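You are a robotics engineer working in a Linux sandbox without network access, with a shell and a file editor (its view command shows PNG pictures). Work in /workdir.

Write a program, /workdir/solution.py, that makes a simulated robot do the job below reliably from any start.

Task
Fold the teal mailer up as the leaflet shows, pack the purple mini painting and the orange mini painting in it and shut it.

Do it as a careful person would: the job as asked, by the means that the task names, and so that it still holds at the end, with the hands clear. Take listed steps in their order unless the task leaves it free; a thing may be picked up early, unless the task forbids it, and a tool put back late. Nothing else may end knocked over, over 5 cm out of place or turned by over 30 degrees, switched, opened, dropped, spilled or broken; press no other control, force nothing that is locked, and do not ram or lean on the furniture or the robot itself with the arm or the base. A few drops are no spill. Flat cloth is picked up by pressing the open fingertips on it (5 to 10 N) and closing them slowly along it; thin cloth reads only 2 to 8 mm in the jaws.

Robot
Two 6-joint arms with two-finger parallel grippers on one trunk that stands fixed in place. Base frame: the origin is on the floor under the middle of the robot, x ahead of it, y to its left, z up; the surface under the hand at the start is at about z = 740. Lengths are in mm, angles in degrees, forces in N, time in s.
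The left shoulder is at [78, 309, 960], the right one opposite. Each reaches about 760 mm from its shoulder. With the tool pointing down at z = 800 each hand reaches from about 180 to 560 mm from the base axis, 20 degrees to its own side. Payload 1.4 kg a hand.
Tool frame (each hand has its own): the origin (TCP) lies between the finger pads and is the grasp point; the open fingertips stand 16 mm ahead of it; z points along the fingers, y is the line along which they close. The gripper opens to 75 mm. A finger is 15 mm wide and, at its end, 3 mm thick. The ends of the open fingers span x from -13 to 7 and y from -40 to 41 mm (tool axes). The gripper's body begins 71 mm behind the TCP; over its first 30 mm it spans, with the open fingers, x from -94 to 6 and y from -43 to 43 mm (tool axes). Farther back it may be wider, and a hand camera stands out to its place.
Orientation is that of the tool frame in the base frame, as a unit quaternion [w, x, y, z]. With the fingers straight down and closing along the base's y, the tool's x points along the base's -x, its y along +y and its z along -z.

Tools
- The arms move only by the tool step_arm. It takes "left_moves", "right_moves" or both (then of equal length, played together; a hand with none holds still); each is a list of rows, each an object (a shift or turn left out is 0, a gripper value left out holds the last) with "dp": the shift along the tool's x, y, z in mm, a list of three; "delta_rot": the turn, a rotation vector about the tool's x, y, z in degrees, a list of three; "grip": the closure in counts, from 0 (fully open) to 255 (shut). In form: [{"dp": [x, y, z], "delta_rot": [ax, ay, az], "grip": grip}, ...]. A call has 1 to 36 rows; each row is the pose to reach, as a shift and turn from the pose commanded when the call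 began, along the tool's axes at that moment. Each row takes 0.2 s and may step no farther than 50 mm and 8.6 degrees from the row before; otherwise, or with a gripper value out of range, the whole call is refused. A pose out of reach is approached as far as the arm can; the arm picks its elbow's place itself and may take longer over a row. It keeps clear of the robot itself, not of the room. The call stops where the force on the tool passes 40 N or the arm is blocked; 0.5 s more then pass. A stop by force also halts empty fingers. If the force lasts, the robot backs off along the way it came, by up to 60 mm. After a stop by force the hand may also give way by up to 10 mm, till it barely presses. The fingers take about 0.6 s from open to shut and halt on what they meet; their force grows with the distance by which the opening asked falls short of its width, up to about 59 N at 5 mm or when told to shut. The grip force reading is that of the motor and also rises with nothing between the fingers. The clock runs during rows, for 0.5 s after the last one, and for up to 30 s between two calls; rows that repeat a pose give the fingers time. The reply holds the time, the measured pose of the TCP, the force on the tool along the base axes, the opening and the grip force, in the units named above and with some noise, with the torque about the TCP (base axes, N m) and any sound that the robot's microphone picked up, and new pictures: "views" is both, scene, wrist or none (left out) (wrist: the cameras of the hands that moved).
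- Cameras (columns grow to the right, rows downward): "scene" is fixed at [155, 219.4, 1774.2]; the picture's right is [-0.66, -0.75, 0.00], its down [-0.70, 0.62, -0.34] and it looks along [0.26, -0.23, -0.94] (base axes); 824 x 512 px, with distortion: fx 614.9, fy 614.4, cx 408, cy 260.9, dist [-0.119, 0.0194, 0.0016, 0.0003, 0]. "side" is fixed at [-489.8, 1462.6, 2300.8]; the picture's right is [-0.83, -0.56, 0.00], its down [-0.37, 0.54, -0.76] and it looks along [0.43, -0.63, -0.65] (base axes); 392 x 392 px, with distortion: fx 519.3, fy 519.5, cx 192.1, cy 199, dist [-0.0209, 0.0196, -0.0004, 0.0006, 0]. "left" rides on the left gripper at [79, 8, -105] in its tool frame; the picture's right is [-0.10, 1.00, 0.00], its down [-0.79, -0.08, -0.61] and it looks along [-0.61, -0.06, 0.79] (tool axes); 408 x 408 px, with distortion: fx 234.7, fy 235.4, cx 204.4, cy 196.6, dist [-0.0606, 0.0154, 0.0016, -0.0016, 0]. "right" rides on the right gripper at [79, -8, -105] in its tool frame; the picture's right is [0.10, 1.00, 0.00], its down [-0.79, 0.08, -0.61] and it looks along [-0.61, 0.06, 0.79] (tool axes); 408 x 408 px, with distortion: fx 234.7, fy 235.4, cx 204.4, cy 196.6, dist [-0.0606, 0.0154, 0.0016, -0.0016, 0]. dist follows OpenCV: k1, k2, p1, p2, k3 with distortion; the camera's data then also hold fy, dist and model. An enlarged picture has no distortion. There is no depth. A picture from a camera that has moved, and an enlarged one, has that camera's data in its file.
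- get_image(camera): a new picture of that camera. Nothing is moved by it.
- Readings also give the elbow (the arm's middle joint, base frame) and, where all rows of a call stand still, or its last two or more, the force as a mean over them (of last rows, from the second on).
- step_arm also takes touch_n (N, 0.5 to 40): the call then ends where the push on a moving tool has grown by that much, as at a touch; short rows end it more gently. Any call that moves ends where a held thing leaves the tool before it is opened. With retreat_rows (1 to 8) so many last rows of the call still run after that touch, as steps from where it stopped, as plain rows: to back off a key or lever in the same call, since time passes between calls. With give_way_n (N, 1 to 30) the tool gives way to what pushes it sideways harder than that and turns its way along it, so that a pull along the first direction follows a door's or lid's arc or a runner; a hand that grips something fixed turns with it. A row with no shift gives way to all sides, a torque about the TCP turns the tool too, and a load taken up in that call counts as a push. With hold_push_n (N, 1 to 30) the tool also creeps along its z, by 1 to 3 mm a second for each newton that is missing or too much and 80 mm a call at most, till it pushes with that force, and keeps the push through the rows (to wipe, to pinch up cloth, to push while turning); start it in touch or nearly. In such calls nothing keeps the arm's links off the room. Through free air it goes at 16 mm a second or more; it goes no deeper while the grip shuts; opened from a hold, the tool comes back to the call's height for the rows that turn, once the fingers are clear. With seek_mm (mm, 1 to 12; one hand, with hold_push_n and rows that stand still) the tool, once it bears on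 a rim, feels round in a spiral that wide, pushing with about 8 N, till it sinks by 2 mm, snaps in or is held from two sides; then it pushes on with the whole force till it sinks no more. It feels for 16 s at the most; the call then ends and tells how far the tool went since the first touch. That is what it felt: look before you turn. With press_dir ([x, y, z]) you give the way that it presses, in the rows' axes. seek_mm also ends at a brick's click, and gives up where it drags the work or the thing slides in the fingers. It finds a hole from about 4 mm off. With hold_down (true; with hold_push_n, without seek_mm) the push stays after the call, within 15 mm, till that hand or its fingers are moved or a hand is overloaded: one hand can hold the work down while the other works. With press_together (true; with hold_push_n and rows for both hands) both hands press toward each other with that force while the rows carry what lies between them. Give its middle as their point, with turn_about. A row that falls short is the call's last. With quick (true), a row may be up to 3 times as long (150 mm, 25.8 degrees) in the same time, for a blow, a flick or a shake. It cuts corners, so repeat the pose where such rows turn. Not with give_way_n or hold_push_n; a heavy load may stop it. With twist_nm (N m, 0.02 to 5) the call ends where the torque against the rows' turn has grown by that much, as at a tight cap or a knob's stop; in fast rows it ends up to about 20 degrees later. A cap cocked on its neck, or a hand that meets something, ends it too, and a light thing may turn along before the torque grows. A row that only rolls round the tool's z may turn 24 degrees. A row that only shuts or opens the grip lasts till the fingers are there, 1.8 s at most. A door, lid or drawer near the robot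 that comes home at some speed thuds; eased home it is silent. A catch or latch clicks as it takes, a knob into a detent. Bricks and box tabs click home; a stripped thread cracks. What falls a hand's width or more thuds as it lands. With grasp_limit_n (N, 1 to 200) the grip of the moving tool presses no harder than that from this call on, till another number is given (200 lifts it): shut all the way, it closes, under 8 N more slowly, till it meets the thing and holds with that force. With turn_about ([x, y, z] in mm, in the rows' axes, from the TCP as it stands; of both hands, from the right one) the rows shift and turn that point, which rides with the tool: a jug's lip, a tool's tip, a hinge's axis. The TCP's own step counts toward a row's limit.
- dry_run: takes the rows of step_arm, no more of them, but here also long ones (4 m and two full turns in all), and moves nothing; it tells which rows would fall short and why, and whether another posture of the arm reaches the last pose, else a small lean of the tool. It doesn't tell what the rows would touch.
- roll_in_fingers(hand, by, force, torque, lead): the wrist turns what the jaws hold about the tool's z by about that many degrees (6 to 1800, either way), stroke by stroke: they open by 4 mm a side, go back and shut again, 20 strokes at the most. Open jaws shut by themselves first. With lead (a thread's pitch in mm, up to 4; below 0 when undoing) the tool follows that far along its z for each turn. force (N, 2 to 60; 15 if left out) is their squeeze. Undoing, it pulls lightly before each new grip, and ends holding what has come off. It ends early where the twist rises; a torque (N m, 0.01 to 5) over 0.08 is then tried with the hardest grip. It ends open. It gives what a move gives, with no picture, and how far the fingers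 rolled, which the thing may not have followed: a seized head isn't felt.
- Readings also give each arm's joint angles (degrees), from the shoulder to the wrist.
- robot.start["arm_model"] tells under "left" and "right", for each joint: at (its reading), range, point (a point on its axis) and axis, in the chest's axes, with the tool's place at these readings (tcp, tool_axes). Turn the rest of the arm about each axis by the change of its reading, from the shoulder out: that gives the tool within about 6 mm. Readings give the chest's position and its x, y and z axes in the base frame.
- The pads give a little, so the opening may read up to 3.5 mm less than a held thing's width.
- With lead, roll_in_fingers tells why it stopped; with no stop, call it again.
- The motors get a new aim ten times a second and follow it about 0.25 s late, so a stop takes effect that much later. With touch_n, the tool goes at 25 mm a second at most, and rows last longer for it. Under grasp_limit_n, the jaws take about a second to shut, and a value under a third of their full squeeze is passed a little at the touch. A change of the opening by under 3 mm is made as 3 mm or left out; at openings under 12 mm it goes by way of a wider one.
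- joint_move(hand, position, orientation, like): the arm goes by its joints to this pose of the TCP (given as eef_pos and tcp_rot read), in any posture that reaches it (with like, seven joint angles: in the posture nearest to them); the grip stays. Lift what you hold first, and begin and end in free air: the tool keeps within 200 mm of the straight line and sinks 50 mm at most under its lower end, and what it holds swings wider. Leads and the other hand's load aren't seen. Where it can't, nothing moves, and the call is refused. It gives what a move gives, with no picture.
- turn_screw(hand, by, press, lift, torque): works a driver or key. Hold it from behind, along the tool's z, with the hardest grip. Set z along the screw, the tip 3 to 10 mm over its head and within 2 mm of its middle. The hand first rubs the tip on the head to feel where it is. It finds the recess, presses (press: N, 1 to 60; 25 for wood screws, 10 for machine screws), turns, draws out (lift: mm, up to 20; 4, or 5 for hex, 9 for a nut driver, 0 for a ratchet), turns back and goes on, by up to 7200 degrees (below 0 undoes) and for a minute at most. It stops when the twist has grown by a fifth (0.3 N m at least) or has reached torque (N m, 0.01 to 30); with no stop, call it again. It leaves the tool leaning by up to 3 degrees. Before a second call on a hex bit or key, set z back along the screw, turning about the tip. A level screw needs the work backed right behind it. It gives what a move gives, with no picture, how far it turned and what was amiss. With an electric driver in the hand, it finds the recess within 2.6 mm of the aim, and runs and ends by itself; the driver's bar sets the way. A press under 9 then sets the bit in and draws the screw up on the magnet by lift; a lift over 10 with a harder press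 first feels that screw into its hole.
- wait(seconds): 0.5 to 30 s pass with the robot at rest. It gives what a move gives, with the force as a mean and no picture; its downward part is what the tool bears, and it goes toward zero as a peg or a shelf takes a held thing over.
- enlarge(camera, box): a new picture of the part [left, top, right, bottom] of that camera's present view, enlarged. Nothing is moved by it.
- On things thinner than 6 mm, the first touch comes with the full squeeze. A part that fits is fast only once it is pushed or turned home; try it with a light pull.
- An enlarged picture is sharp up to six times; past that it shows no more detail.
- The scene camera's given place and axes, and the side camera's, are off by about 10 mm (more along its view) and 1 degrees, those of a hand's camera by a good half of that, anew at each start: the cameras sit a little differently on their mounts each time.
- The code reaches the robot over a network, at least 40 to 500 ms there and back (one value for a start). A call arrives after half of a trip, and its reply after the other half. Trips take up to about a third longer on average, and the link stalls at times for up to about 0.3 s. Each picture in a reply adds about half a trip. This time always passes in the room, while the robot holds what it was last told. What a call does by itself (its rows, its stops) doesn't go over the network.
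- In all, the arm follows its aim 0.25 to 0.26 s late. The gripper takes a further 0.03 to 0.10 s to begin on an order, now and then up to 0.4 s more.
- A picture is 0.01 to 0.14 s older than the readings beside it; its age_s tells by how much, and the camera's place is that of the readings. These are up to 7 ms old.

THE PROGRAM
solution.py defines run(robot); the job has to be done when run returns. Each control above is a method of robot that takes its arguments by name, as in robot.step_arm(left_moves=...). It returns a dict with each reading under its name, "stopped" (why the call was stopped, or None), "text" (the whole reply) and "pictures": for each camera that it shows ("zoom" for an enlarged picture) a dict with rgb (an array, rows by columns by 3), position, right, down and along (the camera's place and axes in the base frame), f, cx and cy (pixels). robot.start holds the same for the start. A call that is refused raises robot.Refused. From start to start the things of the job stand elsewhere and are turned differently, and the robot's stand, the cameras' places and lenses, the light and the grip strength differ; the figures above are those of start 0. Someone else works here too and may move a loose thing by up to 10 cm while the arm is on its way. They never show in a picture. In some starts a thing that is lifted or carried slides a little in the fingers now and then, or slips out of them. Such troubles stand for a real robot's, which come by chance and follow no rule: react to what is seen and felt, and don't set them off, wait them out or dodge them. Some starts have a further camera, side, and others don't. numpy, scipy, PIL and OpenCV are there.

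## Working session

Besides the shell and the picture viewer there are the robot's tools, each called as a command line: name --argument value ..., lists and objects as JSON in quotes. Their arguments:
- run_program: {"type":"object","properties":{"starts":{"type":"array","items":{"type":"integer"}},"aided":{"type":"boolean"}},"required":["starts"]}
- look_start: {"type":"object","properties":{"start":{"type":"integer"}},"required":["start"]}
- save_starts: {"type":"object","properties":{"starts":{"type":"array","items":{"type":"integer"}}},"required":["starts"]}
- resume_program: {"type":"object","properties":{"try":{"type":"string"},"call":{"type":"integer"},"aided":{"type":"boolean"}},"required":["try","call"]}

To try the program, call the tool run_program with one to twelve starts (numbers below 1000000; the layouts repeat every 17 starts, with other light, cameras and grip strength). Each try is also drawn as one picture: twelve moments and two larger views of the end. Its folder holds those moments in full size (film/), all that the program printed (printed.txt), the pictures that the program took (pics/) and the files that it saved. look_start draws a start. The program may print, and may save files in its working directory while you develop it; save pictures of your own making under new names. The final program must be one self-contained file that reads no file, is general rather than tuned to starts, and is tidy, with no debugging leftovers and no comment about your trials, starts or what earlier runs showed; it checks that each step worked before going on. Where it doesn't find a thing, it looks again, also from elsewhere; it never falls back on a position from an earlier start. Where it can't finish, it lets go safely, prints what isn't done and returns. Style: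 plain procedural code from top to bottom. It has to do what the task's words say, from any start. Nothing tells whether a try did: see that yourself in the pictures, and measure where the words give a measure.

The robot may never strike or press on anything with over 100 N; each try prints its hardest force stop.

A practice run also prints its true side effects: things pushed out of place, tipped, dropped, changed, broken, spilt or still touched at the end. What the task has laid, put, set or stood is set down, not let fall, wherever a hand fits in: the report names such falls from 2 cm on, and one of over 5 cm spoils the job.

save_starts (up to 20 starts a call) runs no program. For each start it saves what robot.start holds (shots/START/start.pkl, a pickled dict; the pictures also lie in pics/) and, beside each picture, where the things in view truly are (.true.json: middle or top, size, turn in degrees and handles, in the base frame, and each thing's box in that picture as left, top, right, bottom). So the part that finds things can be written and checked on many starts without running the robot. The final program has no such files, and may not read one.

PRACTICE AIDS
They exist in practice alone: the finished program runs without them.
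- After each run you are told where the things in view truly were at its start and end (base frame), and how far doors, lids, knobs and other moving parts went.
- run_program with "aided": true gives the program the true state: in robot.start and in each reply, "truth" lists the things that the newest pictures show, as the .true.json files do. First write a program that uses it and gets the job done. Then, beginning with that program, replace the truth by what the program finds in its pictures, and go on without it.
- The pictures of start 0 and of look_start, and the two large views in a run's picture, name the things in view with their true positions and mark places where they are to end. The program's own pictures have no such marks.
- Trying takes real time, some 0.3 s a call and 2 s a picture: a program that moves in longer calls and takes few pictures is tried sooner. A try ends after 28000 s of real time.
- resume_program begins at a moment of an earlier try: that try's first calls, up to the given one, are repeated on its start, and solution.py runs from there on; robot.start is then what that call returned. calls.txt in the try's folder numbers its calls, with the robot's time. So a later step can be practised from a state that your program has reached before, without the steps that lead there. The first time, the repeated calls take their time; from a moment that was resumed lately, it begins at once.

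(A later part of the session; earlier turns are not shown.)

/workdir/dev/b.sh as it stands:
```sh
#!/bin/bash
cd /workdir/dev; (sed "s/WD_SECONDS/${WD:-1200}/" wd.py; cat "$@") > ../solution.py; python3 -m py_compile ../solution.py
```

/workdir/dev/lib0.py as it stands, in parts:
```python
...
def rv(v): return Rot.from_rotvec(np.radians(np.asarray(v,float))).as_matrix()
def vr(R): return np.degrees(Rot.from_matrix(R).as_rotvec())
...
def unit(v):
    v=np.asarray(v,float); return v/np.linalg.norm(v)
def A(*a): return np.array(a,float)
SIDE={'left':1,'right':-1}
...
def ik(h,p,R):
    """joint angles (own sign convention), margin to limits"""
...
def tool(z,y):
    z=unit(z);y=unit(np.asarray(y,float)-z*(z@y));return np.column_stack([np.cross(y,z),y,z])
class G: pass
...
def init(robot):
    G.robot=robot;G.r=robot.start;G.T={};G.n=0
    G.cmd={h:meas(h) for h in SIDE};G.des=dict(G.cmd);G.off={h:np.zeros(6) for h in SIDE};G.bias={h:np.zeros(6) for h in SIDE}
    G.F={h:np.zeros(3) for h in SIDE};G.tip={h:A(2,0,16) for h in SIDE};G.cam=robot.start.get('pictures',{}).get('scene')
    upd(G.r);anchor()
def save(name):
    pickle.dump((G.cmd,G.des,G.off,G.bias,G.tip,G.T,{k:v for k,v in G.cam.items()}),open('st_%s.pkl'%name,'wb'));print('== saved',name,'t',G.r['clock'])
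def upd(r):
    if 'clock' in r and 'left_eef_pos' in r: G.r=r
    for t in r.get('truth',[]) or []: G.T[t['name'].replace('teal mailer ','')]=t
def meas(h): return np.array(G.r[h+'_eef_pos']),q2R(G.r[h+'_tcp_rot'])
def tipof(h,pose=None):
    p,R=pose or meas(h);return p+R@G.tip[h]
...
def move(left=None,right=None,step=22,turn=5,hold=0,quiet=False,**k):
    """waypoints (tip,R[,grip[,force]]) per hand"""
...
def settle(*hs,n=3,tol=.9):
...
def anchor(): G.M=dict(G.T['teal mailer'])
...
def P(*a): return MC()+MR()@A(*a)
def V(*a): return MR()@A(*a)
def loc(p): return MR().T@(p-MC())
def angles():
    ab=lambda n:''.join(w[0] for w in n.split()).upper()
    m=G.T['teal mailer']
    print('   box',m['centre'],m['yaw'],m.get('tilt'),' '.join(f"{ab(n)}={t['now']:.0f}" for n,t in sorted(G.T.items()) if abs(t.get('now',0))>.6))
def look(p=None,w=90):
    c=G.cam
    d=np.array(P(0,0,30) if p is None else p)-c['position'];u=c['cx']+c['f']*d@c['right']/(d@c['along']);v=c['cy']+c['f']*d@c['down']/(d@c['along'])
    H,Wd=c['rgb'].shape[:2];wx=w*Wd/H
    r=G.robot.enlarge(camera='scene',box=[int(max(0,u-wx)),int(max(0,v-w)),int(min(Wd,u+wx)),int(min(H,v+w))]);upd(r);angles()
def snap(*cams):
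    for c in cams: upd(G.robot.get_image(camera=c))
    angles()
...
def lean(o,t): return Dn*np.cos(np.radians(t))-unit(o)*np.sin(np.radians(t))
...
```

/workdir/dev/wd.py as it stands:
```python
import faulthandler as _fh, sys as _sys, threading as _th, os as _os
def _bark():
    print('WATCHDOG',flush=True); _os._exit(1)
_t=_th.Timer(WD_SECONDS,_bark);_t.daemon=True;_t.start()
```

run_program --starts '[0]' --aided true

```text
start 0: the program ran to its end; ended at 39 s after 28 calls; force stops 0; side effects: gift box is still touched; picture: runs/015_start0/film.png
truly, at the start (base frame, mm): teal mailer middle [412.0, 61.0, 741.0], turned -79.0 degrees; purple mini painting middle [296.0, -256.0, 749.0], turned 50.0 degrees; teal mailer inside top [416.0, 62.0, 743.0], turned -79.0 degrees; orange mini painting middle [457.0, -276.0, 749.0], turned -26.0 degrees; teal mailer right inner wall middle [448.0, -125.0, 741.0], turned to 0.0 degrees (shut 90.0, open 0.0); teal mailer right front ear middle [348.0, -64.0, 741.0], turned to -0.0 degrees (shut 90.0, open 0.0); teal mailer right wall top middle [442.0, -91.0, 741.0], turned to 0.0 degrees (shut 90.0, open 0.0); teal mailer right outer wall middle [435.0, -57.0, 741.0], turned to -0.0 degrees (shut 90.0, open 0.0); teal mailer left inner wall middle [376.0, 246.0, 741.0], turned to 0.0 degrees (shut 90.0, open 0.0); teal mailer right back ear middle [518.0, -30.0, 741.0], turned to 0.0 degrees (shut 90.0, open 0.0); teal mailer front wall middle [326.0, 44.0, 741.0], turned to 0.0 degrees (shut 90.0, open 0.0); teal mailer left wall top middle [382.0, 213.0, 741.0], turned to 0.0 degrees (shut 90.0, open 0.0); teal mailer left outer wall middle [389.0, 179.0, 741.0], turned to -0.0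 degrees (shut 90.0, open 0.0); teal mailer back wall middle [498.0, 78.0, 741.0], turned to -0.0 degrees (shut 90.0, open 0.0); teal mailer left back ear middle [476.0, 185.0, 741.0], turned to 0.0 degrees (shut 90.0, open 0.0); teal mailer right lid wing middle [603.0, -4.0, 741.0], turned to 0.0 degrees (shut 90.0, open 0.0)
truly, at the end (base frame, mm): teal mailer middle [412.0, 61.0, 741.0], turned -79.0 degrees; purple mini painting middle [296.0, -256.0, 749.0], turned 50.0 degrees; teal mailer inside top [416.0, 61.0, 743.0], turned -79.0 degrees; orange mini painting middle [457.0, -276.0, 749.0], turned -26.0 degrees; teal mailer right inner wall middle [448.0, -125.0, 742.0], turned to -0.3 degrees (shut 90.0, open 0.0); teal mailer right wall top middle [442.0, -91.0, 742.0], turned to -0.4 degrees (shut 90.0, open 0.0); teal mailer back wall middle [499.0, 78.0, 741.0], turned to -0.0 degrees (shut 90.0, open 0.0); teal mailer front wall middle [326.0, 44.0, 742.0], turned to 0.0 degrees (shut 90.0, open 0.0); teal mailer right outer wall middle [435.0, -57.0, 742.0], turned to 0.7 degrees (shut 90.0, open 0.0); teal mailer left outer wall middle [389.0, 178.0, 742.0], turned to 0.0 degrees (shut 90.0, open 0.0); teal mailer left back ear middle [476.0, 185.0, 742.0], turned to 0.0 degrees (shut 90.0, open 0.0); teal mailer left front ear middle [306.0, 152.0, 742.0], turned to 0.0 degrees (shut 90.0, open 0.0); teal mailer right front ear middle [348.0, -64.0, 742.0], turned to 0.0 degrees (shut 90.0, open 0.0); teal mailer right back ear middle [518.0, -31.0, 742.0], turned to 0.0 degrees (shut 90.0, open 0.0); teal mailer left wall top middle [382.0, 213.0, 742.0], turned to -0.0 degrees (shut 90.0, open 0.0); teal mailer lid middle [583.0, 94.0, 741.0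], turned to -0.0 degrees (shut 90.0, open 0.0)
truly, parts that move: teal mailer right inner wall turns from 90 (shut) to 0 (open) degrees: 0 at the start, -0.3 to 5.5 on the way, -0.3 at the end; teal mailer right front ear turns from 90 (shut) to 0 (open) degrees: -0 at the start, -0 to -0 on the way, 0 at the end; teal mailer right wall top turns from 90 (shut) to 0 (open) degrees: 0 at the start, -0.4 to 5.9 on the way, -0.4 at the end; teal mailer right outer wall turns from 90 (shut) to 0 (open) degrees: -0 at the start, -0 to 5.2 on the way, 0.7 at the end; teal mailer left inner wall turns from 90 (shut) to 0 (open) degrees: 0 at the start, 0 to 0 on the way, 0 at the end; teal mailer right back ear turns from 90 (shut) to 0 (open) degrees: 0 at the start, 0 to 0 on the way, 0 at the end; teal mailer front wall turns from 90 (shut) to 0 (open) degrees: 0 at the start, 0 to 0 on the way, 0 at the end; teal mailer left wall top turns from 90 (shut) to 0 (open) degrees: 0 at the start, 0 to 0 on the way, -0 at the end
t9 l [-0.6  0.5 14. ] e[-0.6  0.5 -1. ] F[ 0.  -0.2 -0. ] o0 r [235.4  -0.6  14.8] e[ 0.4 -0.6 -0.2] F[-0.1  0.1  0. ] o75
t11 l [ 0.4 -0.6  3.7] e[ 0.4 -0.6 13.7] F[ 1.9  0.7 -4.3] o0 r [235.7  -0.2   0.1] e[ 0.7 -0.2  2.1] F[-0.3  0.1 -1.2] o75
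t16 r [215.6  -1.    1.8] e[ 8.6 -1.  -1.2] F[-1.5  0.1 -0.7] o75
t17 r [215.8  -0.8   3.9] e[ 8.8 -0.8 -3.1] F[-1.5  0.  -0.1] o75
t18 r [215.4  -0.8   8.8] e[ 9.4 -0.8 -3.2] F[-1.5 -0.1  0.3] o75
t20 r [214.2  -0.9  16.3] e[14.2 -0.9 -3.7] F[-2.3 -0.1 -0. ] o75
   box [412.0, 61.0, 741.0] -79.0 0 RIW=2 ROW=4 RWT=3
t22 r [211.9  -1.   26.3] e[21.9 -1.  -3.7] F[-3.7  0.   0.4] o75
   box [412.0, 61.0, 741.0] -79.0 0 RIW=6 ROW=5 RWT=6
t24 r [205.4  -1.   39.3] e[25.4 -1.  -2.7] F[-4.3  0.  -0.3] o75
   box [412.0, 61.0, 741.0] -79.0 0 ROW=1
t27 r [170.2   1.3  52.6] e[ 5.2  1.3 -2.4] F[-0.9  0.   1.2] o75
   box [412.0, 61.0, 741.0] -79.0 0 ROW=1
t29 r [155.   -0.4  57.4] e[ 5.  -0.4 -4.6] F[-0.7 -0.   2.5] o75
   box [412.0, 61.0, 741.0] -79.0 0 ROW=1
t32 r [229.8  -2.7  48.2] e[-0.2 -2.7 -1.8] F[0.1 0.3 1.2] o75
   box [412.0, 61.0, 741.0] -79.0 0 ROW=1
   box [412.0, 61.0, 741.0] -79.0 0 ROW=1
   box [412.0, 61.0, 741.0] -79.0 0 ROW=1
== saved a t 32.5
```

```bash
cd /workdir; cat > dev/e6.py <<'EOF'
def run(robot):
    init(robot)
    RL=tool(lean(V(-1,0,0),25),A(0.5,1,0))
    RR=tool(lean(V(1,0,0),20),V(-1,0,0))
    G.tip['right']=A(2,-37.5,16)
    o=V(1,0,0)
    def arc(a,r=62,x0=154.6): a=np.radians(a);return P(x0+r*np.cos(a),0,r*np.sin(a))
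    def inw(a): return unit(arc(a,0)-arc(a,1))
    move(left=(P(0,0,60),RL,255),right=(P(228,0,60),RR,0),quiet=True)
    move(left=(P(0,0,12),RL),right=(P(228,0,8),RR),quiet=True);settle('left','right')
    move(left=(P(0,0,4),RL,None,(0,0,-12)),right=(P(228,0,0),RR,None,(0,0,-1.5)),step=4)
    N=7
    move(right=(P(217,0,0),RR,None,A(0,0,-1.5)-o*1.5),step=4)
    move(left=(P(0,0,4),RL,None,A(0,0,-12)+o*3),right=(P(217,0,0),RR,None,A(0,0,-1.5)-o*N))
    move(right=[(arc(a),RR,None,inw(a)*N*f) for a,f in ((0,1),(10,1),(20,1),(30,.9),(40,.7),(50,.5),(60,.3))],step=8)
    snap('right')
    move(left=(P(0,0,4),RL,None,A(0,0,-12)),right=(P(230,0,50),RR),step=8);snap('right')
    robot.wait(seconds=5);snap('right')
    look(P(120,0,0))
    save('a')
EOF
dev/b.sh lib0.py e6.py
```

```text
(no output)
```

run_program --starts '[0]' --aided true

```text
start 0: the program ran to its end; ended at 27 s after 15 calls; force stops 0; side effects: gift box is still touched; picture: runs/016_start0/film.png
truly, at the start (base frame, mm): teal mailer middle [412.0, 61.0, 741.0], turned -79.0 degrees; purple mini painting middle [296.0, -256.0, 749.0], turned 50.0 degrees; teal mailer inside top [416.0, 62.0, 743.0], turned -79.0 degrees; orange mini painting middle [457.0, -276.0, 749.0], turned -26.0 degrees; teal mailer right inner wall middle [448.0, -125.0, 741.0], turned to 0.0 degrees (shut 90.0, open 0.0); teal mailer right front ear middle [348.0, -64.0, 741.0], turned to -0.0 degrees (shut 90.0, open 0.0); teal mailer right wall top middle [442.0, -91.0, 741.0], turned to 0.0 degrees (shut 90.0, open 0.0); teal mailer right outer wall middle [435.0, -57.0, 741.0], turned to -0.0 degrees (shut 90.0, open 0.0); teal mailer left inner wall middle [376.0, 246.0, 741.0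], turned to 0.0 degrees (shut 90.0, open 0.0); teal mailer right back ear middle [518.0, -30.0, 741.0], turned to 0.0 degrees (shut 90.0, open 0.0); teal mailer front wall middle [326.0, 44.0, 741.0], turned to 0.0 degrees (shut 90.0, open 0.0); teal mailer left wall top middle [382.0, 213.0, 741.0], turned to 0.0 degrees (shut 90.0, open 0.0); teal mailer left outer wall middle [389.0, 179.0, 741.0], turned to -0.0 degrees (shut 90.0, open 0.0); teal mailer back wall middle [498.0, 78.0, 741.0], turned to -0.0 degrees (shut 90.0, open 0.0); teal mailer left back ear middle [476.0, 185.0, 741.0], turned to 0.0 degrees (shut 90.0, open 0.0); teal mailer right lid wing middle [603.0, -4.0, 741.0], turned to 0.0 degrees (shut 90.0, open 0.0)
truly, at the end (base frame, mm): teal mailer middle [412.0, 61.0, 741.0], turned -79.0 degrees; purple mini painting middle [296.0, -256.0, 749.0], turned 50.0 degrees; teal mailer inside top [416.0, 62.0, 743.0], turned -79.0 degrees; orange mini painting middle [457.0, -276.0, 749.0], turned -26.0 degrees; teal mailer right inner wall middle [448.0, -125.0, 742.0], turned to -0.3 degrees (shut 90.0, open 0.0); teal mailer right wall top middle [442.0, -91.0, 742.0], turned to -0.3 degrees (shut 90.0, open 0.0); teal mailer back wall middle [499.0, 78.0, 742.0], turned to 0.0 degrees (shut 90.0, open 0.0); teal mailer front wall middle [326.0, 44.0, 742.0], turned to 0.0 degrees (shut 90.0, open 0.0); teal mailer right outer wall middle [435.0, -57.0, 742.0], turned to 0.6 degrees (shut 90.0, open 0.0); teal mailer left outer wall middle [389.0, 179.0, 742.0], turned to 0.0 degrees (shut 90.0, open 0.0); teal mailer left back ear middle [476.0, 185.0, 742.0], turned to 0.0 degrees (shut 90.0, open 0.0); teal mailer left front ear middle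 [306.0, 152.0, 742.0], turned to 0.0 degrees (shut 90.0, open 0.0); teal mailer left wall top middle [382.0, 213.0, 742.0], turned to -0.0 degrees (shut 90.0, open 0.0); teal mailer right back ear middle [518.0, -30.0, 742.0], turned to 0.0 degrees (shut 90.0, open 0.0); teal mailer right front ear middle [348.0, -64.0, 742.0], turned to -0.0 degrees (shut 90.0, open 0.0); teal mailer lid middle [583.0, 94.0, 742.0], turned to -0.0 degrees (shut 90.0, open 0.0)
truly, parts that move: teal mailer right inner wall turns from 90 (shut) to 0 (open) degrees: 0 at the start, -0.3 to 0 on the way, -0.3 at the end; teal mailer right front ear turns from 90 (shut) to 0 (open) degrees: -0 at the start, -0 to -0 on the way, -0 at the end; teal mailer right wall top turns from 90 (shut) to 0 (open) degrees: 0 at the start, -0.3 to 0 on the way, -0.3 at the end; teal mailer right outer wall turns from 90 (shut) to 0 (open) degrees: -0 at the start, -0 to 0.6 on the way, 0.6 at the end; teal mailer left inner wall turns from 90 (shut) to 0 (open) degrees: 0 at the start, 0 to 0 on the way, 0 at the end; teal mailer right back ear turns from 90 (shut) to 0 (open) degrees: 0 at the start, 0 to 0 on the way, 0 at the end; teal mailer front wall turns from 90 (shut) to 0 (open) degrees: 0 at the start, 0 to 0 on the way, 0 at the end; teal mailer left wall top turns from 90 (shut) to 0 (open) degrees: 0 at the start, 0 to 0 on the way, -0 at the end
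t9 l [-0.2 -0.4 10.5] e[-0.2 -0.4 -1.5] F[-0.3  0.   1. ] o0 r [228.    0.6   7.4] e[-0.   0.6 -0.6] F[ 0.  -0.1  0.1] o75
t11 l [-3.8 -1.3  2.3] e[-3.8 -1.3 -1.7] F[  0.3   0.1 -10.8] o0 r [229.3  -0.8   0.1] e[ 1.3 -0.8  0.1] F[-0.1 -0.1 -0.8] o75
t12 r [224.   -0.5   0.3] e[ 7.  -0.5  0.3] F[-2.6 -0.1 -2. ] o75
t14 l [-2.7 -1.8  2.6] e[-2.7 -1.8 -1.4] F[  2.9   0.1 -10.5] o0 r [213.4  -0.    0.9] e[-3.6 -0.   0.9] F[-6.3  0.  -1. ] o75
t17 r [185.9  -1.1  45.9] e[ 0.3 -1.1 -7.8] F[-0.7  0.1  2.4] o75
   box [412.0, 61.0, 741.0] -79.0 0 
t20 l [-3.8 -1.4  2.3] e[-3.8 -1.4 -1.7] F[  0.3   0.  -11.2] o0 r [231.9   1.   47. ] e[ 1.9  1.  -3. ] F[-0.3 -0.2  0.5] o75
   box [412.0, 61.0, 741.0] -79.0 0 
   box [412.0, 61.0, 741.0] -79.0 0 
   box [412.0, 61.0, 741.0] -79.0 0 
== saved a t 19.7
```

```bash
cd /workdir; cat >> dev/lib0.py <<'EOF'
def zoomtip(h,w=34,tip=None):
    s=SIDE[h];c=A(79,8*s,-105);d=(G.tip[h] if tip is None else A(*tip))-c
    rt=A(-.1*s,1,0);dn=A(-.79,-.08*s,-.61);al=A(-.61,-.06*s,.79)
    u=204+235*d@rt/(d@al);v=197+235*d@dn/(d@al)
    upd(G.robot.enlarge(camera=h,box=[int(u-w),int(v-w),int(u+w),int(v+w)]));angles()
EOF
cat > dev/e6.py <<'EOF'
def run(robot):
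    init(robot)
    RL=tool(lean(V(-1,0,0),25),A(0.5,1,0))
    RR=tool(lean(V(1,0,0),20),V(-1,0,0))
    G.tip['right']=A(2,-37.5,16)
    o=V(1,0,0)
    move(left=(P(0,0,60),RL,255),right=(P(228,0,60),RR,0),quiet=True)
    move(left=(P(0,0,12),RL),right=(P(228,0,8),RR),quiet=True);settle('left','right')
    zoomtip('right')
    move(left=(P(0,0,4),RL,None,(0,0,-12)),right=(P(228,0,0),RR,None,(0,0,-1.5)),step=4)
    zoomtip('right')
    for N in (1.5,3,5,7):
        move(right=(P(216,0,0),RR,None,A(0,0,-1)-o*N),step=4)
        zoomtip('right')
    for z in (0,2,4,7,10,15):
        move(right=(P(215,0,z),RR,None,-o*N),step=4)
        zoomtip('right')
EOF
dev/b.sh lib0.py e6.py; cat dev/mont.py
```

```text
import sys,cv2,numpy as np
out=sys.argv[1];cols=int(sys.argv[2]);w=int(sys.argv[3]);fs=sys.argv[4:]
ims=[]
for f in fs:
    im=cv2.imread(f);s=w/im.shape[1];im=cv2.resize(im,None,fx=s,fy=s,interpolation=cv2.INTER_AREA if s<1 else cv2.INTER_CUBIC)[:,:w]
    cv2.putText(im,f.split('/')[-1][:-4],(4,16),0,.5,(0,0,255),1);ims.append(im)
h=max(i.shape[0] for i in ims)
ims=[np.pad(i,((0,h-i.shape[0]),(0,w-i.shape[1]),(0,0))) for i in ims]
while len(ims)%cols: ims.append(ims[0]*0)
cv2.imwrite(out,np.vstack([np.hstack(ims[i:i+cols]) for i in range(0,len(ims),cols)]))
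```

run_program --starts '[0]' --aided true

```text
start 0: the program ran to its end; ended at 26 s after 28 calls; force stops 0; side effects: gift box is still touched; gift box right inner is still touched; picture: runs/017_start0/film.png
truly, at the start (base frame, mm): teal mailer middle [412.0, 61.0, 741.0], turned -79.0 degrees; purple mini painting middle [296.0, -256.0, 749.0], turned 50.0 degrees; teal mailer inside top [416.0, 62.0, 743.0], turned -79.0 degrees; orange mini painting middle [457.0, -276.0, 749.0], turned -26.0 degrees; teal mailer right inner wall middle [448.0, -125.0, 741.0], turned to 0.0 degrees (shut 90.0, open 0.0); teal mailer right front ear middle [348.0, -64.0, 741.0], turned to -0.0 degrees (shut 90.0, open 0.0); teal mailer right wall top middle [442.0, -91.0, 741.0], turned to 0.0 degrees (shut 90.0, open 0.0); teal mailer right outer wall middle [435.0, -57.0, 741.0], turned to -0.0 degrees (shut 90.0, open 0.0); teal mailer left inner wall middle [376.0, 246.0, 741.0], turned to 0.0 degrees (shut 90.0, open 0.0); teal mailer right back ear middle [518.0, -30.0, 741.0], turned to 0.0 degrees (shut 90.0, open 0.0); teal mailer front wall middle [326.0, 44.0, 741.0], turned to 0.0 degrees (shut 90.0, open 0.0); teal mailer left wall top middle [382.0, 213.0, 741.0], turned to 0.0 degrees (shut 90.0, open 0.0); teal mailer left outer wall middle [389.0, 179.0, 741.0], turned to -0.0 degrees (shut 90.0, open 0.0); teal mailer back wall middle [498.0, 78.0, 741.0], turned to -0.0 degrees (shut 90.0, open 0.0); teal mailer left back ear middle [476.0, 185.0, 741.0], turned to 0.0 degrees (shut 90.0, open 0.0); teal mailer right lid wing middle [603.0, -4.0, 741.0], turned to 0.0 degrees (shut 90.0, open 0.0)
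truly, at the end (base frame, mm): teal mailer middle [412.0, 61.0, 741.0], turned -79.0 degrees; purple mini painting middle [296.0, -256.0, 749.0], turned 50.0 degrees; teal mailer inside top [416.0, 62.0, 743.0], turned -79.0 degrees; orange mini painting middle [457.0, -276.0, 749.0], turned -26.0 degrees; teal mailer right inner wall middle [448.0, -124.0, 749.0], turned to 3.2 degrees (shut 90.0, open 0.0); teal mailer right wall top middle [442.0, -91.0, 744.0], turned to 3.4 degrees (shut 90.0, open 0.0); teal mailer right outer wall middle [435.0, -57.0, 743.0], turned to 2.2 degrees (shut 90.0, open 0.0); teal mailer front wall middle [326.0, 44.0, 741.0], turned to 0.0 degrees (shut 90.0, open 0.0); teal mailer back wall middle [498.0, 78.0, 741.0], turned to 0.0 degrees (shut 90.0, open 0.0); teal mailer left outer wall middle [389.0, 179.0, 741.0], turned to 0.0 degrees (shut 90.0, open 0.0); teal mailer right front ear middle [348.0, -64.0, 742.0], turned to 0.0 degrees (shut 90.0, open 0.0); teal mailer right back ear middle [518.0, -30.0, 741.0], turned to 0.0 degrees (shut 90.0, open 0.0); teal mailer left front ear middle [306.0, 152.0, 741.0], turned to 0.0 degrees (shut 90.0, open 0.0); teal mailer left back ear middle [476.0, 185.0, 741.0], turned to 0.0 degrees (shut 90.0, open 0.0); teal mailer left wall top middle [382.0, 213.0, 741.0], turned to -0.0 degrees (shut 90.0, open 0.0); teal mailer left inner wall middle [376.0, 246.0, 741.0], turned to -0.0 degrees (shut 90.0, open 0.0)
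truly, parts that move: teal mailer right inner wall turns from 90 (shut) to 0 (open) degrees: 0 at the start, 0 to 3.2 on the way, 3.2 at the end; teal mailer right front ear turns from 90 (shut) to 0 (open) degrees: -0 at the start, -0 to -0 on the way, 0 at the end; teal mailer right wall top turns from 90 (shut) to 0 (open) degrees: 0 at the start, 0 to 3.4 on the way, 3.4 at the end; teal mailer right outer wall turns from 90 (shut) to 0 (open) degrees: -0 at the start, -0 to 2.2 on the way, 2.2 at the end; teal mailer left inner wall turns from 90 (shut) to 0 (open) degrees: 0 at the start, 0 to 0 on the way, -0 at the end; teal mailer right back ear turns from 90 (shut) to 0 (open) degrees: 0 at the start, 0 to 0 on the way, 0 at the end; teal mailer front wall turns from 90 (shut) to 0 (open) degrees: 0 at the start, 0 to 0 on the way, 0 at the end; teal mailer left wall top turns from 90 (shut) to 0 (open) degrees: 0 at the start, 0 to 0 on the way, -0 at the end
t9 l [ 0.1 -0.5 12. ] e[ 0.1 -0.5 -0. ] F[-0.4 -0.1  0.7] o0 r [228.1  -0.1   7.1] e[ 0.1 -0.1 -0.9] F[ 0.1 -0.   0.1] o75
   box [412.0, 61.0, 741.0] -79.0 0 
t12 l [-5.7 -4.3  2.1] e[-5.7 -4.3 -1.9] F[  0.2   0.2 -10.3] o0 r [228.8  -1.9   0.1] e[ 0.8 -1.9  0.1] F[-0.1  0.1 -1.4] o75
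   box [412.0, 61.0, 741.0] -79.0 0 
t13 r [215.7  -2.7   0.9] e[-0.3 -2.7  0.9] F[-1.5  0.5 -0.8] o75
   box [412.0, 61.0, 741.0] -79.0 0 
t15 r [215.2  -2.8   0.7] e[-0.8 -2.8  0.7] F[-2.9  0.4 -0.7] o75
   box [412.0, 61.0, 741.0] -79.0 0 
t16 r [214.4  -2.7   0.8] e[-1.6 -2.7  0.8] F[-4.8  0.5 -1.1] o75
   box [412.0, 61.0, 741.0] -79.0 0 
t18 r [213.6  -3.1   0.7] e[-2.4 -3.1  0.7] F[-6.6  0.4 -0.7] o75
   box [412.0, 61.0, 741.0] -79.0 0 
t19 r [213.5  -2.7   1.1] e[-1.5 -2.7  1.1] F[-6.8  0.4 -0.2] o75
   box [412.0, 61.0, 741.0] -79.0 0 
t20 r [213.2  -2.5   2. ] e[-1.8 -2.5  0. ] F[-6.8  0.4  0.1] o75
   box [412.0, 61.0, 741.0] -79.0 0 
t22 r [213.4  -2.8   3.6] e[-1.6 -2.8 -0.4] F[-6.9  0.5 -0.3] o75
   box [412.0, 61.0, 741.0] -79.0 0 ROW=1
t23 r [213.5  -2.7   4.1] e[-1.5 -2.7 -2.9] F[-6.7  0.4  0.4] o75
   box [412.0, 61.0, 741.0] -79.0 0 ROW=1
t24 r [213.4  -2.7   5.3] e[-1.6 -2.7 -4.7] F[-6.7  0.4  0.7] o75
   box [412.0, 61.0, 741.0] -79.0 0 ROW=2
t26 r [213.1  -2.1  12.8] e[-1.9 -2.1 -2.2] F[-6.8  0.5  0. ] o75
   box [412.0, 61.0, 741.0] -79.0 0 RIW=3 ROW=2 RWT=3
```

```bash
cd /workdir; ls runs/017_start0/pics/*.png | head -20; python3 dev/mont.py pics/m.png 4 400 $(ls runs/017_start0/pics/*zoom*.png)
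```

```text
runs/017_start0/pics/000_left.png
runs/017_start0/pics/000_right.png
runs/017_start0/pics/000_scene.png
runs/017_start0/pics/000_side.png
runs/017_start0/pics/007_zoom.png
runs/017_start0/pics/010_zoom.png
runs/017_start0/pics/012_zoom.png
runs/017_start0/pics/014_zoom.png
runs/017_start0/pics/016_zoom.png
runs/017_start0/pics/019_zoom.png
runs/017_start0/pics/021_zoom.png
runs/017_start0/pics/023_zoom.png
runs/017_start0/pics/026_zoom.png
runs/017_start0/pics/028_zoom.png
runs/017_start0/pics/030_zoom.png
runs/017_start0/pics/032_zoom.png
```

View /workdir/pics/m.png

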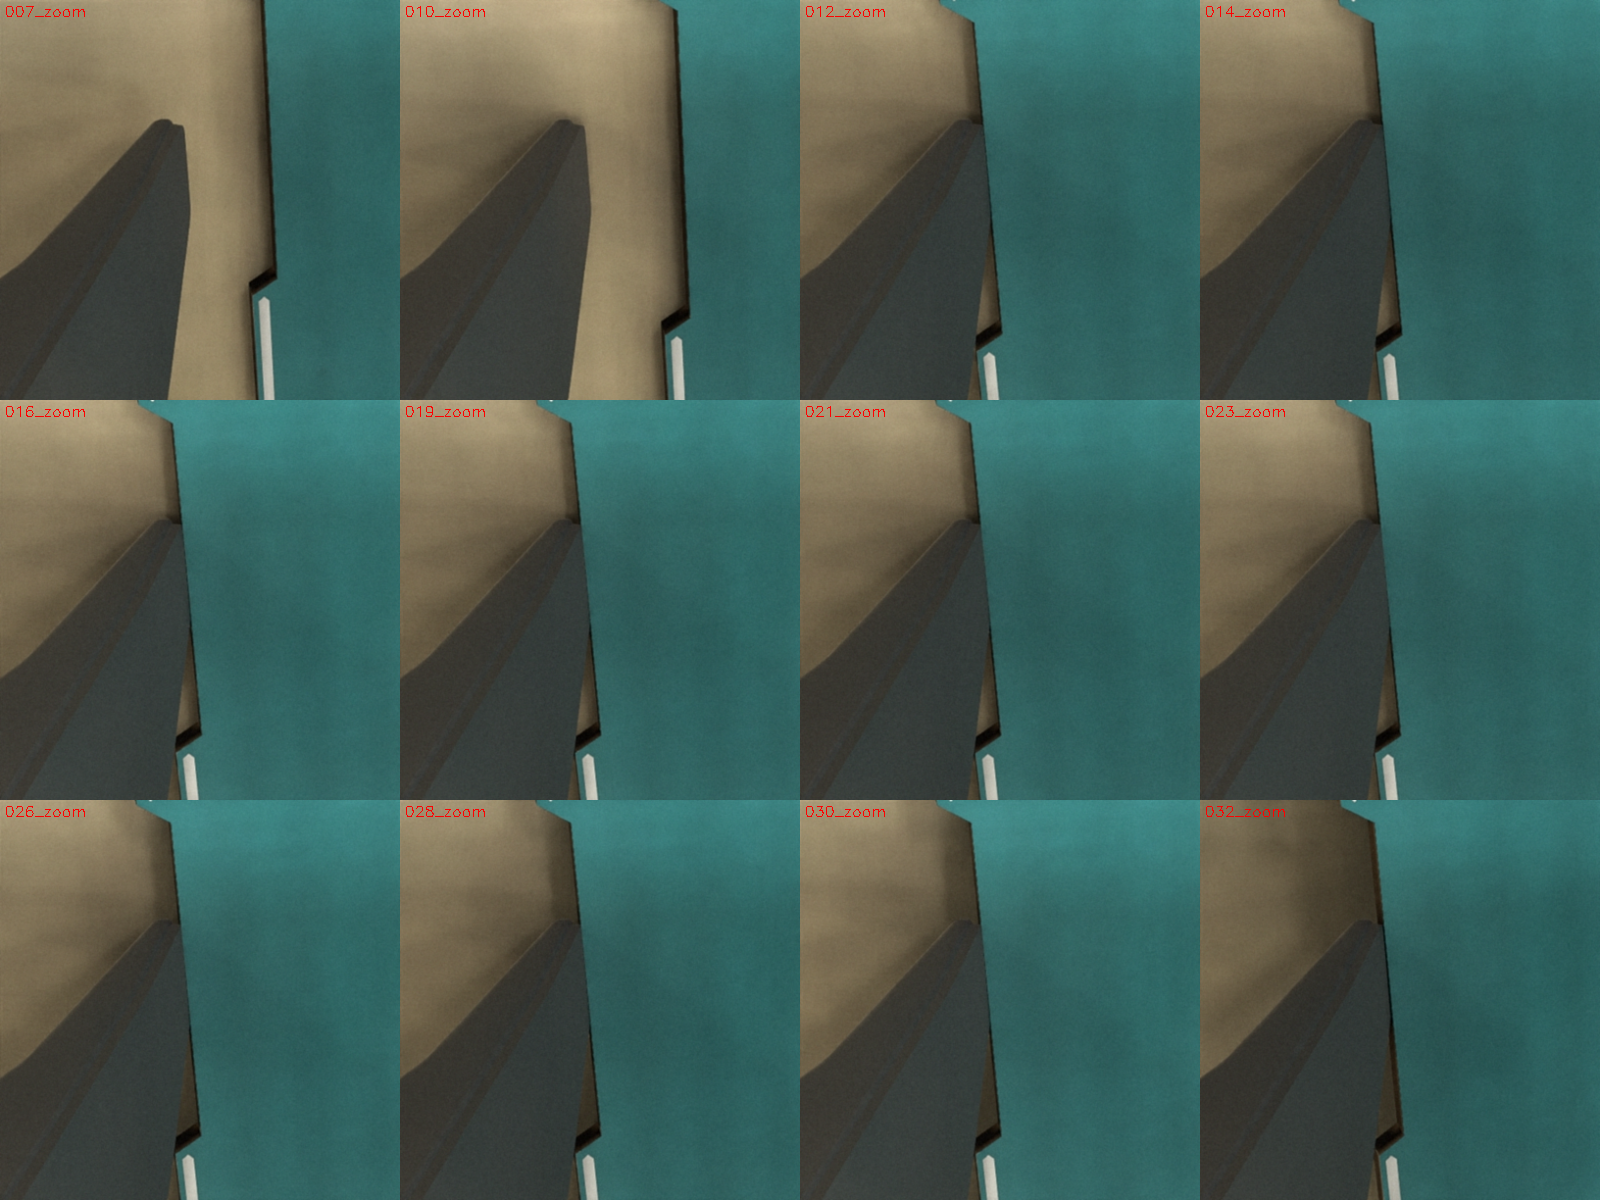

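```bash
cd /workdir/dev; cat > t1.py <<'EOF'
exec(open('lib0.py').read())
G.M=dict(centre=[412,61,741],yaw=-79)
o=V(0,-1,0)
for h in SIDE:
  for s in (1,-1):
    for tx in (0,):
      out=[]
      for a in (0,15,30,45,60,75):
        R=tool(lean(o,-a),s*o);p=P(30*-SIDE[h],-45,3)-R@A(2,-39*s,16)
        q,m=ik(h,p,R);out.append((a,round(m),q[3:].round().tolist()))
      print(h,s,out)
EOF
python3 t1.py
```

```text
left 1 [(0, -18, [27.0, 0.0, -136.0]), (15, -12, [45.0, -10.0, -130.0]), (30, -4, [65.0, -17.0, -122.0]), (45, 2, [86.0, -22.0, -114.0]), (60, -23, [111.0, -26.0, -106.0]), (75, -13, [0.0, 0.0, 0.0])]
left -1 [(0, 52, [36.0, 0.0, 34.0]), (15, 35, [53.0, -11.0, 41.0]), (30, 15, [73.0, -21.0, 49.0]), (45, -11, [99.0, -28.0, 58.0]), (60, -15, [0.0, 0.0, 0.0]), (75, -29, [0.0, 0.0, 0.0])]
right 1 [(0, 41, [47.0, 0.0, -47.0]), (15, 16, [72.0, 9.0, -52.0]), (30, -12, [0.0, 0.0, 0.0]), (45, -29, [0.0, 0.0, 0.0]), (60, -45, [0.0, 0.0, 0.0]), (75, -58, [0.0, 0.0, 0.0])]
right -1 [(0, -5, [37.0, 0.0, 123.0]), (15, 0, [61.0, 7.0, 118.0]), (30, 0, [88.0, 13.0, 113.0]), (45, -15, [0.0, 0.0, 0.0]), (60, -31, [0.0, 0.0, 0.0]), (75, -45, [0.0, 0.0, 0.0])]
```

```bash
cd /workdir; cat > dev/e7.py <<'EOF'
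def run(robot):
    init(robot)
    o=V(0,-1,0);h='left';X=-35
    R=lambda a:tool(lean(o,-a),-o)
    G.tip[h]=A(2,39,16)
    C=P(X,-47,3)
    move(left=(C+A(0,0,60),R(-2),0),quiet=True)
    move(left=(C+A(0,0,8),R(-2)),quiet=True);settle(h)
    move(left=(C,R(-2),None,(0,0,-3)),step=3)
    zoomtip(h,tip=(2,-37,16));zoomtip(h,tip=(2,37,16))
    move(left=(C,R(-2),None,(0,0,-14)),step=3)
    move(left=(C,R(-2),255,(0,0,-14)),grasp_limit_n=6,hold=6);print(G.r['left_opening'],G.r['left_grip_force'])
    zoomtip(h,tip=(2,-35,16));zoomtip(h,tip=(2,35,16))
    for a in (1,4,8,14,20,27,35):
        move(left=(C,R(a),None,(0,0,-14)),turn=2);print(G.r['left_opening'],G.r['left_grip_force'],vr(G.des[h][1].T@meas(h)[1]))
        zoomtip(h,tip=(2,-34,16))
    move(left=(C,R(a),0,(0,0,-14)),hold=4)
    move(left=(C+A(0,0,40),R(10)));snap(h)
    save('a')
EOF
dev/b.sh lib0.py e7.py
```

```text
(no output)
```

run_program --starts '[0]' --aided true

```text
start 0: the program ran to its end; ended at 38 s after 29 calls; force stops 0; side effects: none; picture: runs/018_start0/film.png
truly, at the start (base frame, mm): teal mailer middle [412.0, 61.0, 741.0], turned -79.0 degrees; purple mini painting middle [296.0, -256.0, 749.0], turned 50.0 degrees; teal mailer inside top [416.0, 62.0, 743.0], turned -79.0 degrees; orange mini painting middle [457.0, -276.0, 749.0], turned -26.0 degrees; teal mailer right inner wall middle [448.0, -125.0, 741.0], turned to 0.0 degrees (shut 90.0, open 0.0); teal mailer right front ear middle [348.0, -64.0, 741.0], turned to -0.0 degrees (shut 90.0, open 0.0); teal mailer right wall top middle [442.0, -91.0, 741.0], turned to 0.0 degrees (shut 90.0, open 0.0); teal mailer right outer wall middle [435.0, -57.0, 741.0], turned to -0.0 degrees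 (shut 90.0, open 0.0); teal mailer left inner wall middle [376.0, 246.0, 741.0], turned to 0.0 degrees (shut 90.0, open 0.0); teal mailer right back ear middle [518.0, -30.0, 741.0], turned to 0.0 degrees (shut 90.0, open 0.0); teal mailer front wall middle [326.0, 44.0, 741.0], turned to 0.0 degrees (shut 90.0, open 0.0); teal mailer left wall top middle [382.0, 213.0, 741.0], turned to 0.0 degrees (shut 90.0, open 0.0); teal mailer left outer wall middle [389.0, 179.0, 741.0], turned to -0.0 degrees (shut 90.0, open 0.0); teal mailer back wall middle [498.0, 78.0, 741.0], turned to -0.0 degrees (shut 90.0, open 0.0); teal mailer left back ear middle [476.0, 185.0, 741.0], turned to 0.0 degrees (shut 90.0, open 0.0); teal mailer right lid wing middle [603.0, -4.0, 741.0], turned to 0.0 degrees (shut 90.0, open 0.0)
truly, at the end (base frame, mm): teal mailer middle [419.0, 62.0, 742.0], turned -79.0 degrees; purple mini painting middle [296.0, -256.0, 749.0], turned 50.0 degrees; teal mailer inside top [423.0, 63.0, 743.0], turned -79.0 degrees; orange mini painting middle [457.0, -276.0, 749.0], turned -26.0 degrees; teal mailer front wall middle [334.0, 46.0, 748.0], turned to 12.7 degrees (shut 90.0, open 0.0); teal mailer left front ear middle [314.0, 154.0, 748.0], turned to 0.0 degrees (shut 90.0, open 0.0); teal mailer left outer wall middle [397.0, 180.0, 742.0], turned to 0.0 degrees (shut 90.0, open 0.0); teal mailer right front ear middle [355.0, -62.0, 748.0], turned to 0.0 degrees (shut 90.0, open 0.0); teal mailer left wall top middle [390.0, 214.0, 742.0], turned to -0.0 degrees (shut 90.0, open 0.0); teal mailer right outer wall middle [441.0, -56.0, 742.0], turned to 0.0 degrees (shut 90.0, open 0.0); teal mailer left inner wall middle [384.0, 248.0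, 742.0], turned to 0.0 degrees (shut 90.0, open 0.0); teal mailer back wall middle [506.0, 78.0, 742.0], turned to -0.0 degrees (shut 90.0, open 0.0); teal mailer left back ear middle [484.0, 186.0, 742.0], turned to 0.0 degrees (shut 90.0, open 0.0); teal mailer right wall top middle [448.0, -90.0, 742.0], turned to 0.0 degrees (shut 90.0, open 0.0); teal mailer right back ear middle [525.0, -30.0, 742.0], turned to 0.0 degrees (shut 90.0, open 0.0); teal mailer right inner wall middle [454.0, -124.0, 742.0], turned to -0.0 degrees (shut 90.0, open 0.0)
truly, parts that move: teal mailer right inner wall turns from 90 (shut) to 0 (open) degrees: 0 at the start, 0 to 0 on the way, -0 at the end; teal mailer right front ear turns from 90 (shut) to 0 (open) degrees: -0 at the start, -0 to -0 on the way, 0 at the end; teal mailer right wall top turns from 90 (shut) to 0 (open) degrees: 0 at the start, 0 to 0 on the way, 0 at the end; teal mailer right outer wall turns from 90 (shut) to 0 (open) degrees: -0 at the start, -0 to -0 on the way, 0 at the end; teal mailer left inner wall turns from 90 (shut) to 0 (open) degrees: 0 at the start, 0 to 0 on the way, 0 at the end; teal mailer right back ear turns from 90 (shut) to 0 (open) degrees: 0 at the start, 0 to 0 on the way, 0 at the end; teal mailer front wall turns from 90 (shut) to 0 (open) degrees: 0 at the start, 0 to 36.7 on the way, 12.7 at the end; teal mailer left wall top turns from 90 (shut) to 0 (open) degrees: 0 at the start, 0 to 0 on the way, -0 at the end
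t9 l [-31.4 -45.7  12.5] e[3.6 1.3 1.5] F[-0.4  0.3 -1.3] o75
t10 l [-33.  -49.5   2.5] e[ 2.  -2.5 -0.5] F[-0.4  0.4 -2.6] o75
   box [412.0, 61.0, 741.0] -79.0 0 
   box [412.0, 61.0, 741.0] -79.0 0 
t13 l [-32.6 -50.8   1.3] e[ 2.4 -3.8 -1.7] F[ -0.4   0.6 -13.9] o75
t20 l [-33.1 -52.6   1.4] e[ 1.9 -5.6 -1.6] F[ -0.4   0.9 -14. ] o58
58.5 6.9
   box [413.0, 61.0, 742.0] -79.0 0 FW=1
   box [413.0, 61.0, 742.0] -79.0 0 FW=1
t22 l [-34.  -51.9   1.3] e[ 1.  -4.9 -1.7] F[ -0.6   0.8 -15.2] o58
58.5 6.6 [ 0.6 -0.  -0.2]
   box [413.0, 61.0, 742.0] -79.0 0 FW=4
t24 l [-34.1 -51.8   1.2] e[ 0.9 -4.8 -1.8] F[ -0.5   0.6 -14.4] o58
58.5 6.8 [ 0.7 -0.1 -0.1]
   box [413.0, 61.0, 742.0] -79.0 0 FW=6
t25 l [-34.  -51.4   0.8] e[ 1.  -4.4 -2.2] F[ -0.6   0.5 -15. ] o58
58.2 6.4 [ 0.4  0.2 -0.1]
   box [413.0, 61.0, 742.0] -79.0 0 FW=10
t27 l [-34.  -50.9   0.3] e[ 1.  -3.9 -2.7] F[ -0.3   0.4 -13.5] o58
58.2 6.4 [0.6 0.  0. ]
   box [413.0, 61.0, 741.0] -79.0 0 FW=16
t29 l [-34.4 -50.7  -0.6] e[ 0.6 -3.7 -3.6] F[ -0.2   0.3 -13.2] o58
58.2 6.2 [0.4 0.3 0.1]
   box [413.0, 61.0, 741.0] -79.0 0 FW=22
t31 l [-34.4 -50.5  -1.3] e[ 0.6 -3.5 -4.3] F[ -0.1   0.5 -12.4] o58
58.2 6.1 [0.3 0.4 0. ]
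   box [413.0, 61.0, 741.0] -79.0 0 FW=29
t33 l [-34.6 -50.3  -2.2] e[ 0.4 -3.3 -5.2] F[  0.3   1.  -11.2] o58
58.2 5.8 [0.1 0.6 0.2]
   box [413.0, 61.0, 741.0] -79.0 0 FW=37
t35 l [-34.9 -55.6   0.8] e[ 0.1 -8.6 -2.2] F[ -0.2   1.3 -12.8] o74
t38 l [-32.3 -45.   43.2] e[2.7 2.  0.2] F[-0.3 -0.  -0.9] o75
   box [419.0, 62.0, 742.0] -79.0 0 FW=13
== saved a t 38.0
```

```bash
cd /workdir; python3 dev/mont.py pics/m.png 4 330 $(ls runs/018_start0/pics/*zoom*.png) $(ls runs/018_start0/pics/*left.png | tail -1)
```

```text
(no output)
```

View /workdir/pics/m.png

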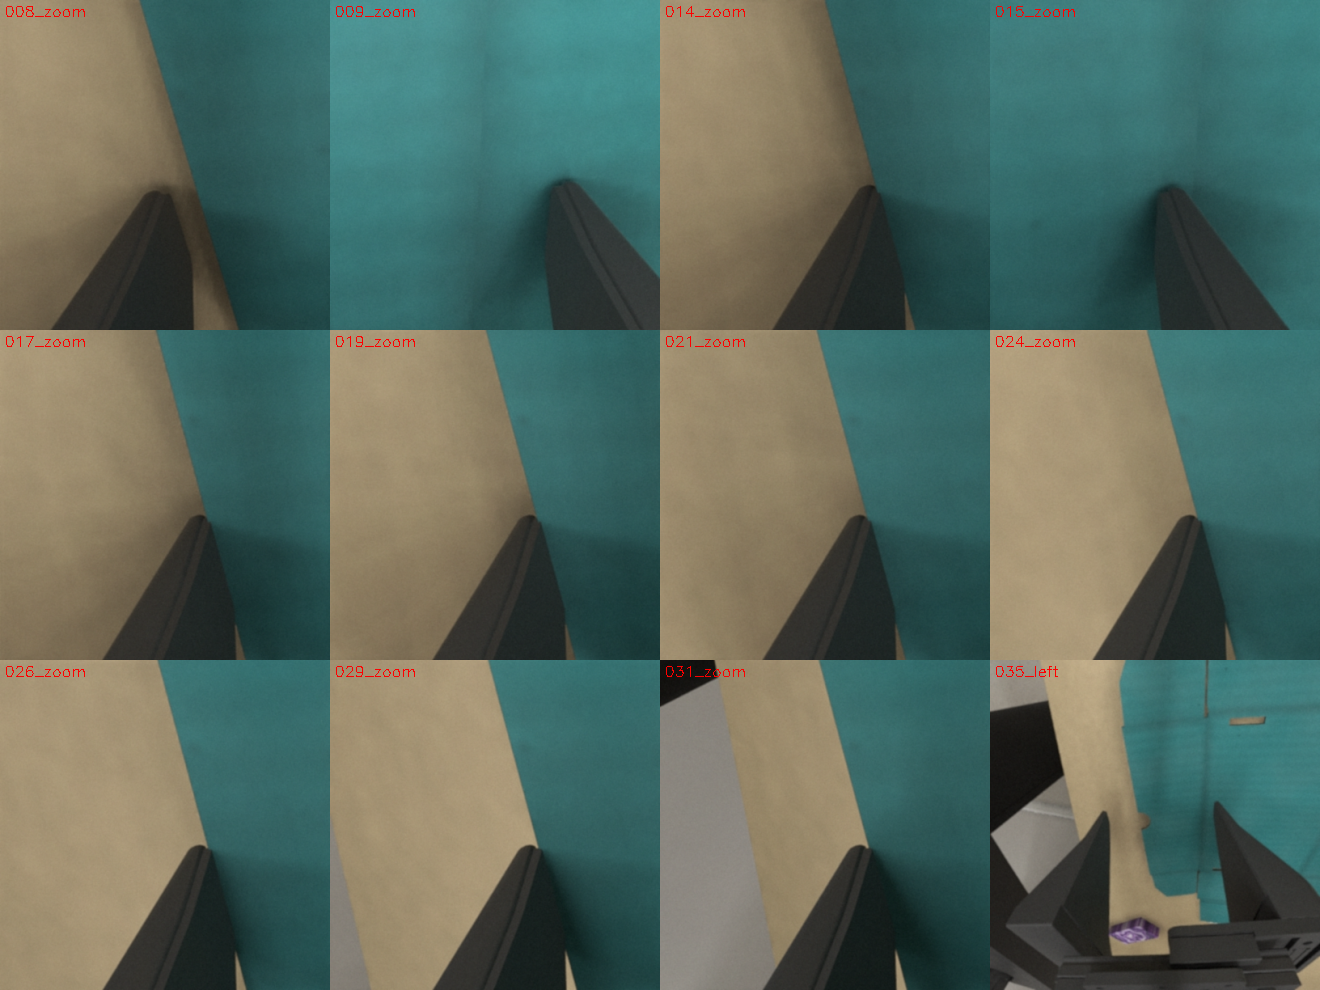

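```bash
cd /workdir; cat > dev/e7.py <<'EOF'
def retip(h,t): G.tip[h]=A(*t)
def run(robot):
    init(robot)
    o=V(0,-1,0);h='left';X=-35
    R=lambda a:tool(lean(o,-a),-o)
    retip(h,(2,39,16))
    C=P(X,-47,3)
    move(left=[(C+A(0,0,60),R(-2),0),(C+A(0,0,8),R(-2))],quiet=True);settle(h)
    move(left=(C,R(-2),None,(0,0,-10)),step=3)
    move(left=(C,R(-2),255,(0,0,-10)),grasp_limit_n=6,hold=4);print(G.r['left_opening'],G.r['left_grip_force'])
    w=G.r['left_opening'];retip(h,(2,w/2+1.5,16));C=tipof(h,G.des[h])
    move(left=(C,R(12),None,(0,0,-5)),turn=3)
    move(left=(C,R(12),None,(0,0,-2)));snap(h)
    o=rv([0,0,-45])@A(0,-1,0);C=A(300,30,C[2])
    move(left=(C,R(12),None,(0,0,-2)),step=10,turn=4);snap(h);print(G.r['left_opening'],G.r['left_grip_force'])
    anchor();o=V(0,-1,0)
    print(loc(tipof(h)))
    move(left=(C,R(12),None,(0,0,-10)))
    for a in (40,55):
        move(left=(C,R(a),None,(0,0,-10)));snap(h)
    move(left=(C,R(25),None,(0,0,-10)));snap(h)
    retip(h,(2,68/2+1.5,16))
    move(left=(C,R(25),24,(0,0,-10)),step=10);snap(h)
    move(left=(C,R(-30),24,(0,0,-10)));snap(h)
    for w in (50,40,30,20,10):
        retip(h,(2,w/2+1.5,16))
        move(left=(C,R(-30),255*(1-w/75),(0,0,-10)),grasp_limit_n=15);snap(h);print(G.r['left_opening'],G.r['left_grip_force'])
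    retip(h,(2,3,16))
    move(left=(C,R(-30),255,(0,0,-8)),grasp_limit_n=20,hold=3);snap(h);print(G.r['left_opening'],G.r['left_grip_force'])
    for top in (0,20,35,50):
        for a in np.linspace(top-30,top,4)[1:]:
            move(left=(C,R(a),255,(0,0,-8)),quiet=True);print(a,vr(G.des[h][1].T@meas(h)[1]),G.r['left_ft_torque'],G.r['left_opening']);snap(h)
        move(left=(C,R(top-25),None,(0,0,-8)),quiet=True)
        move(left=(C,R(top-25),180,(0,0,-3)),hold=2,quiet=True);snap(h)
        move(left=(C,R(top-25),255,(0,0,-8)),hold=3,quiet=True)
    look(P(0,-50,0))
EOF
dev/b.sh lib0.py e7.py
```

```text
(no output)
```

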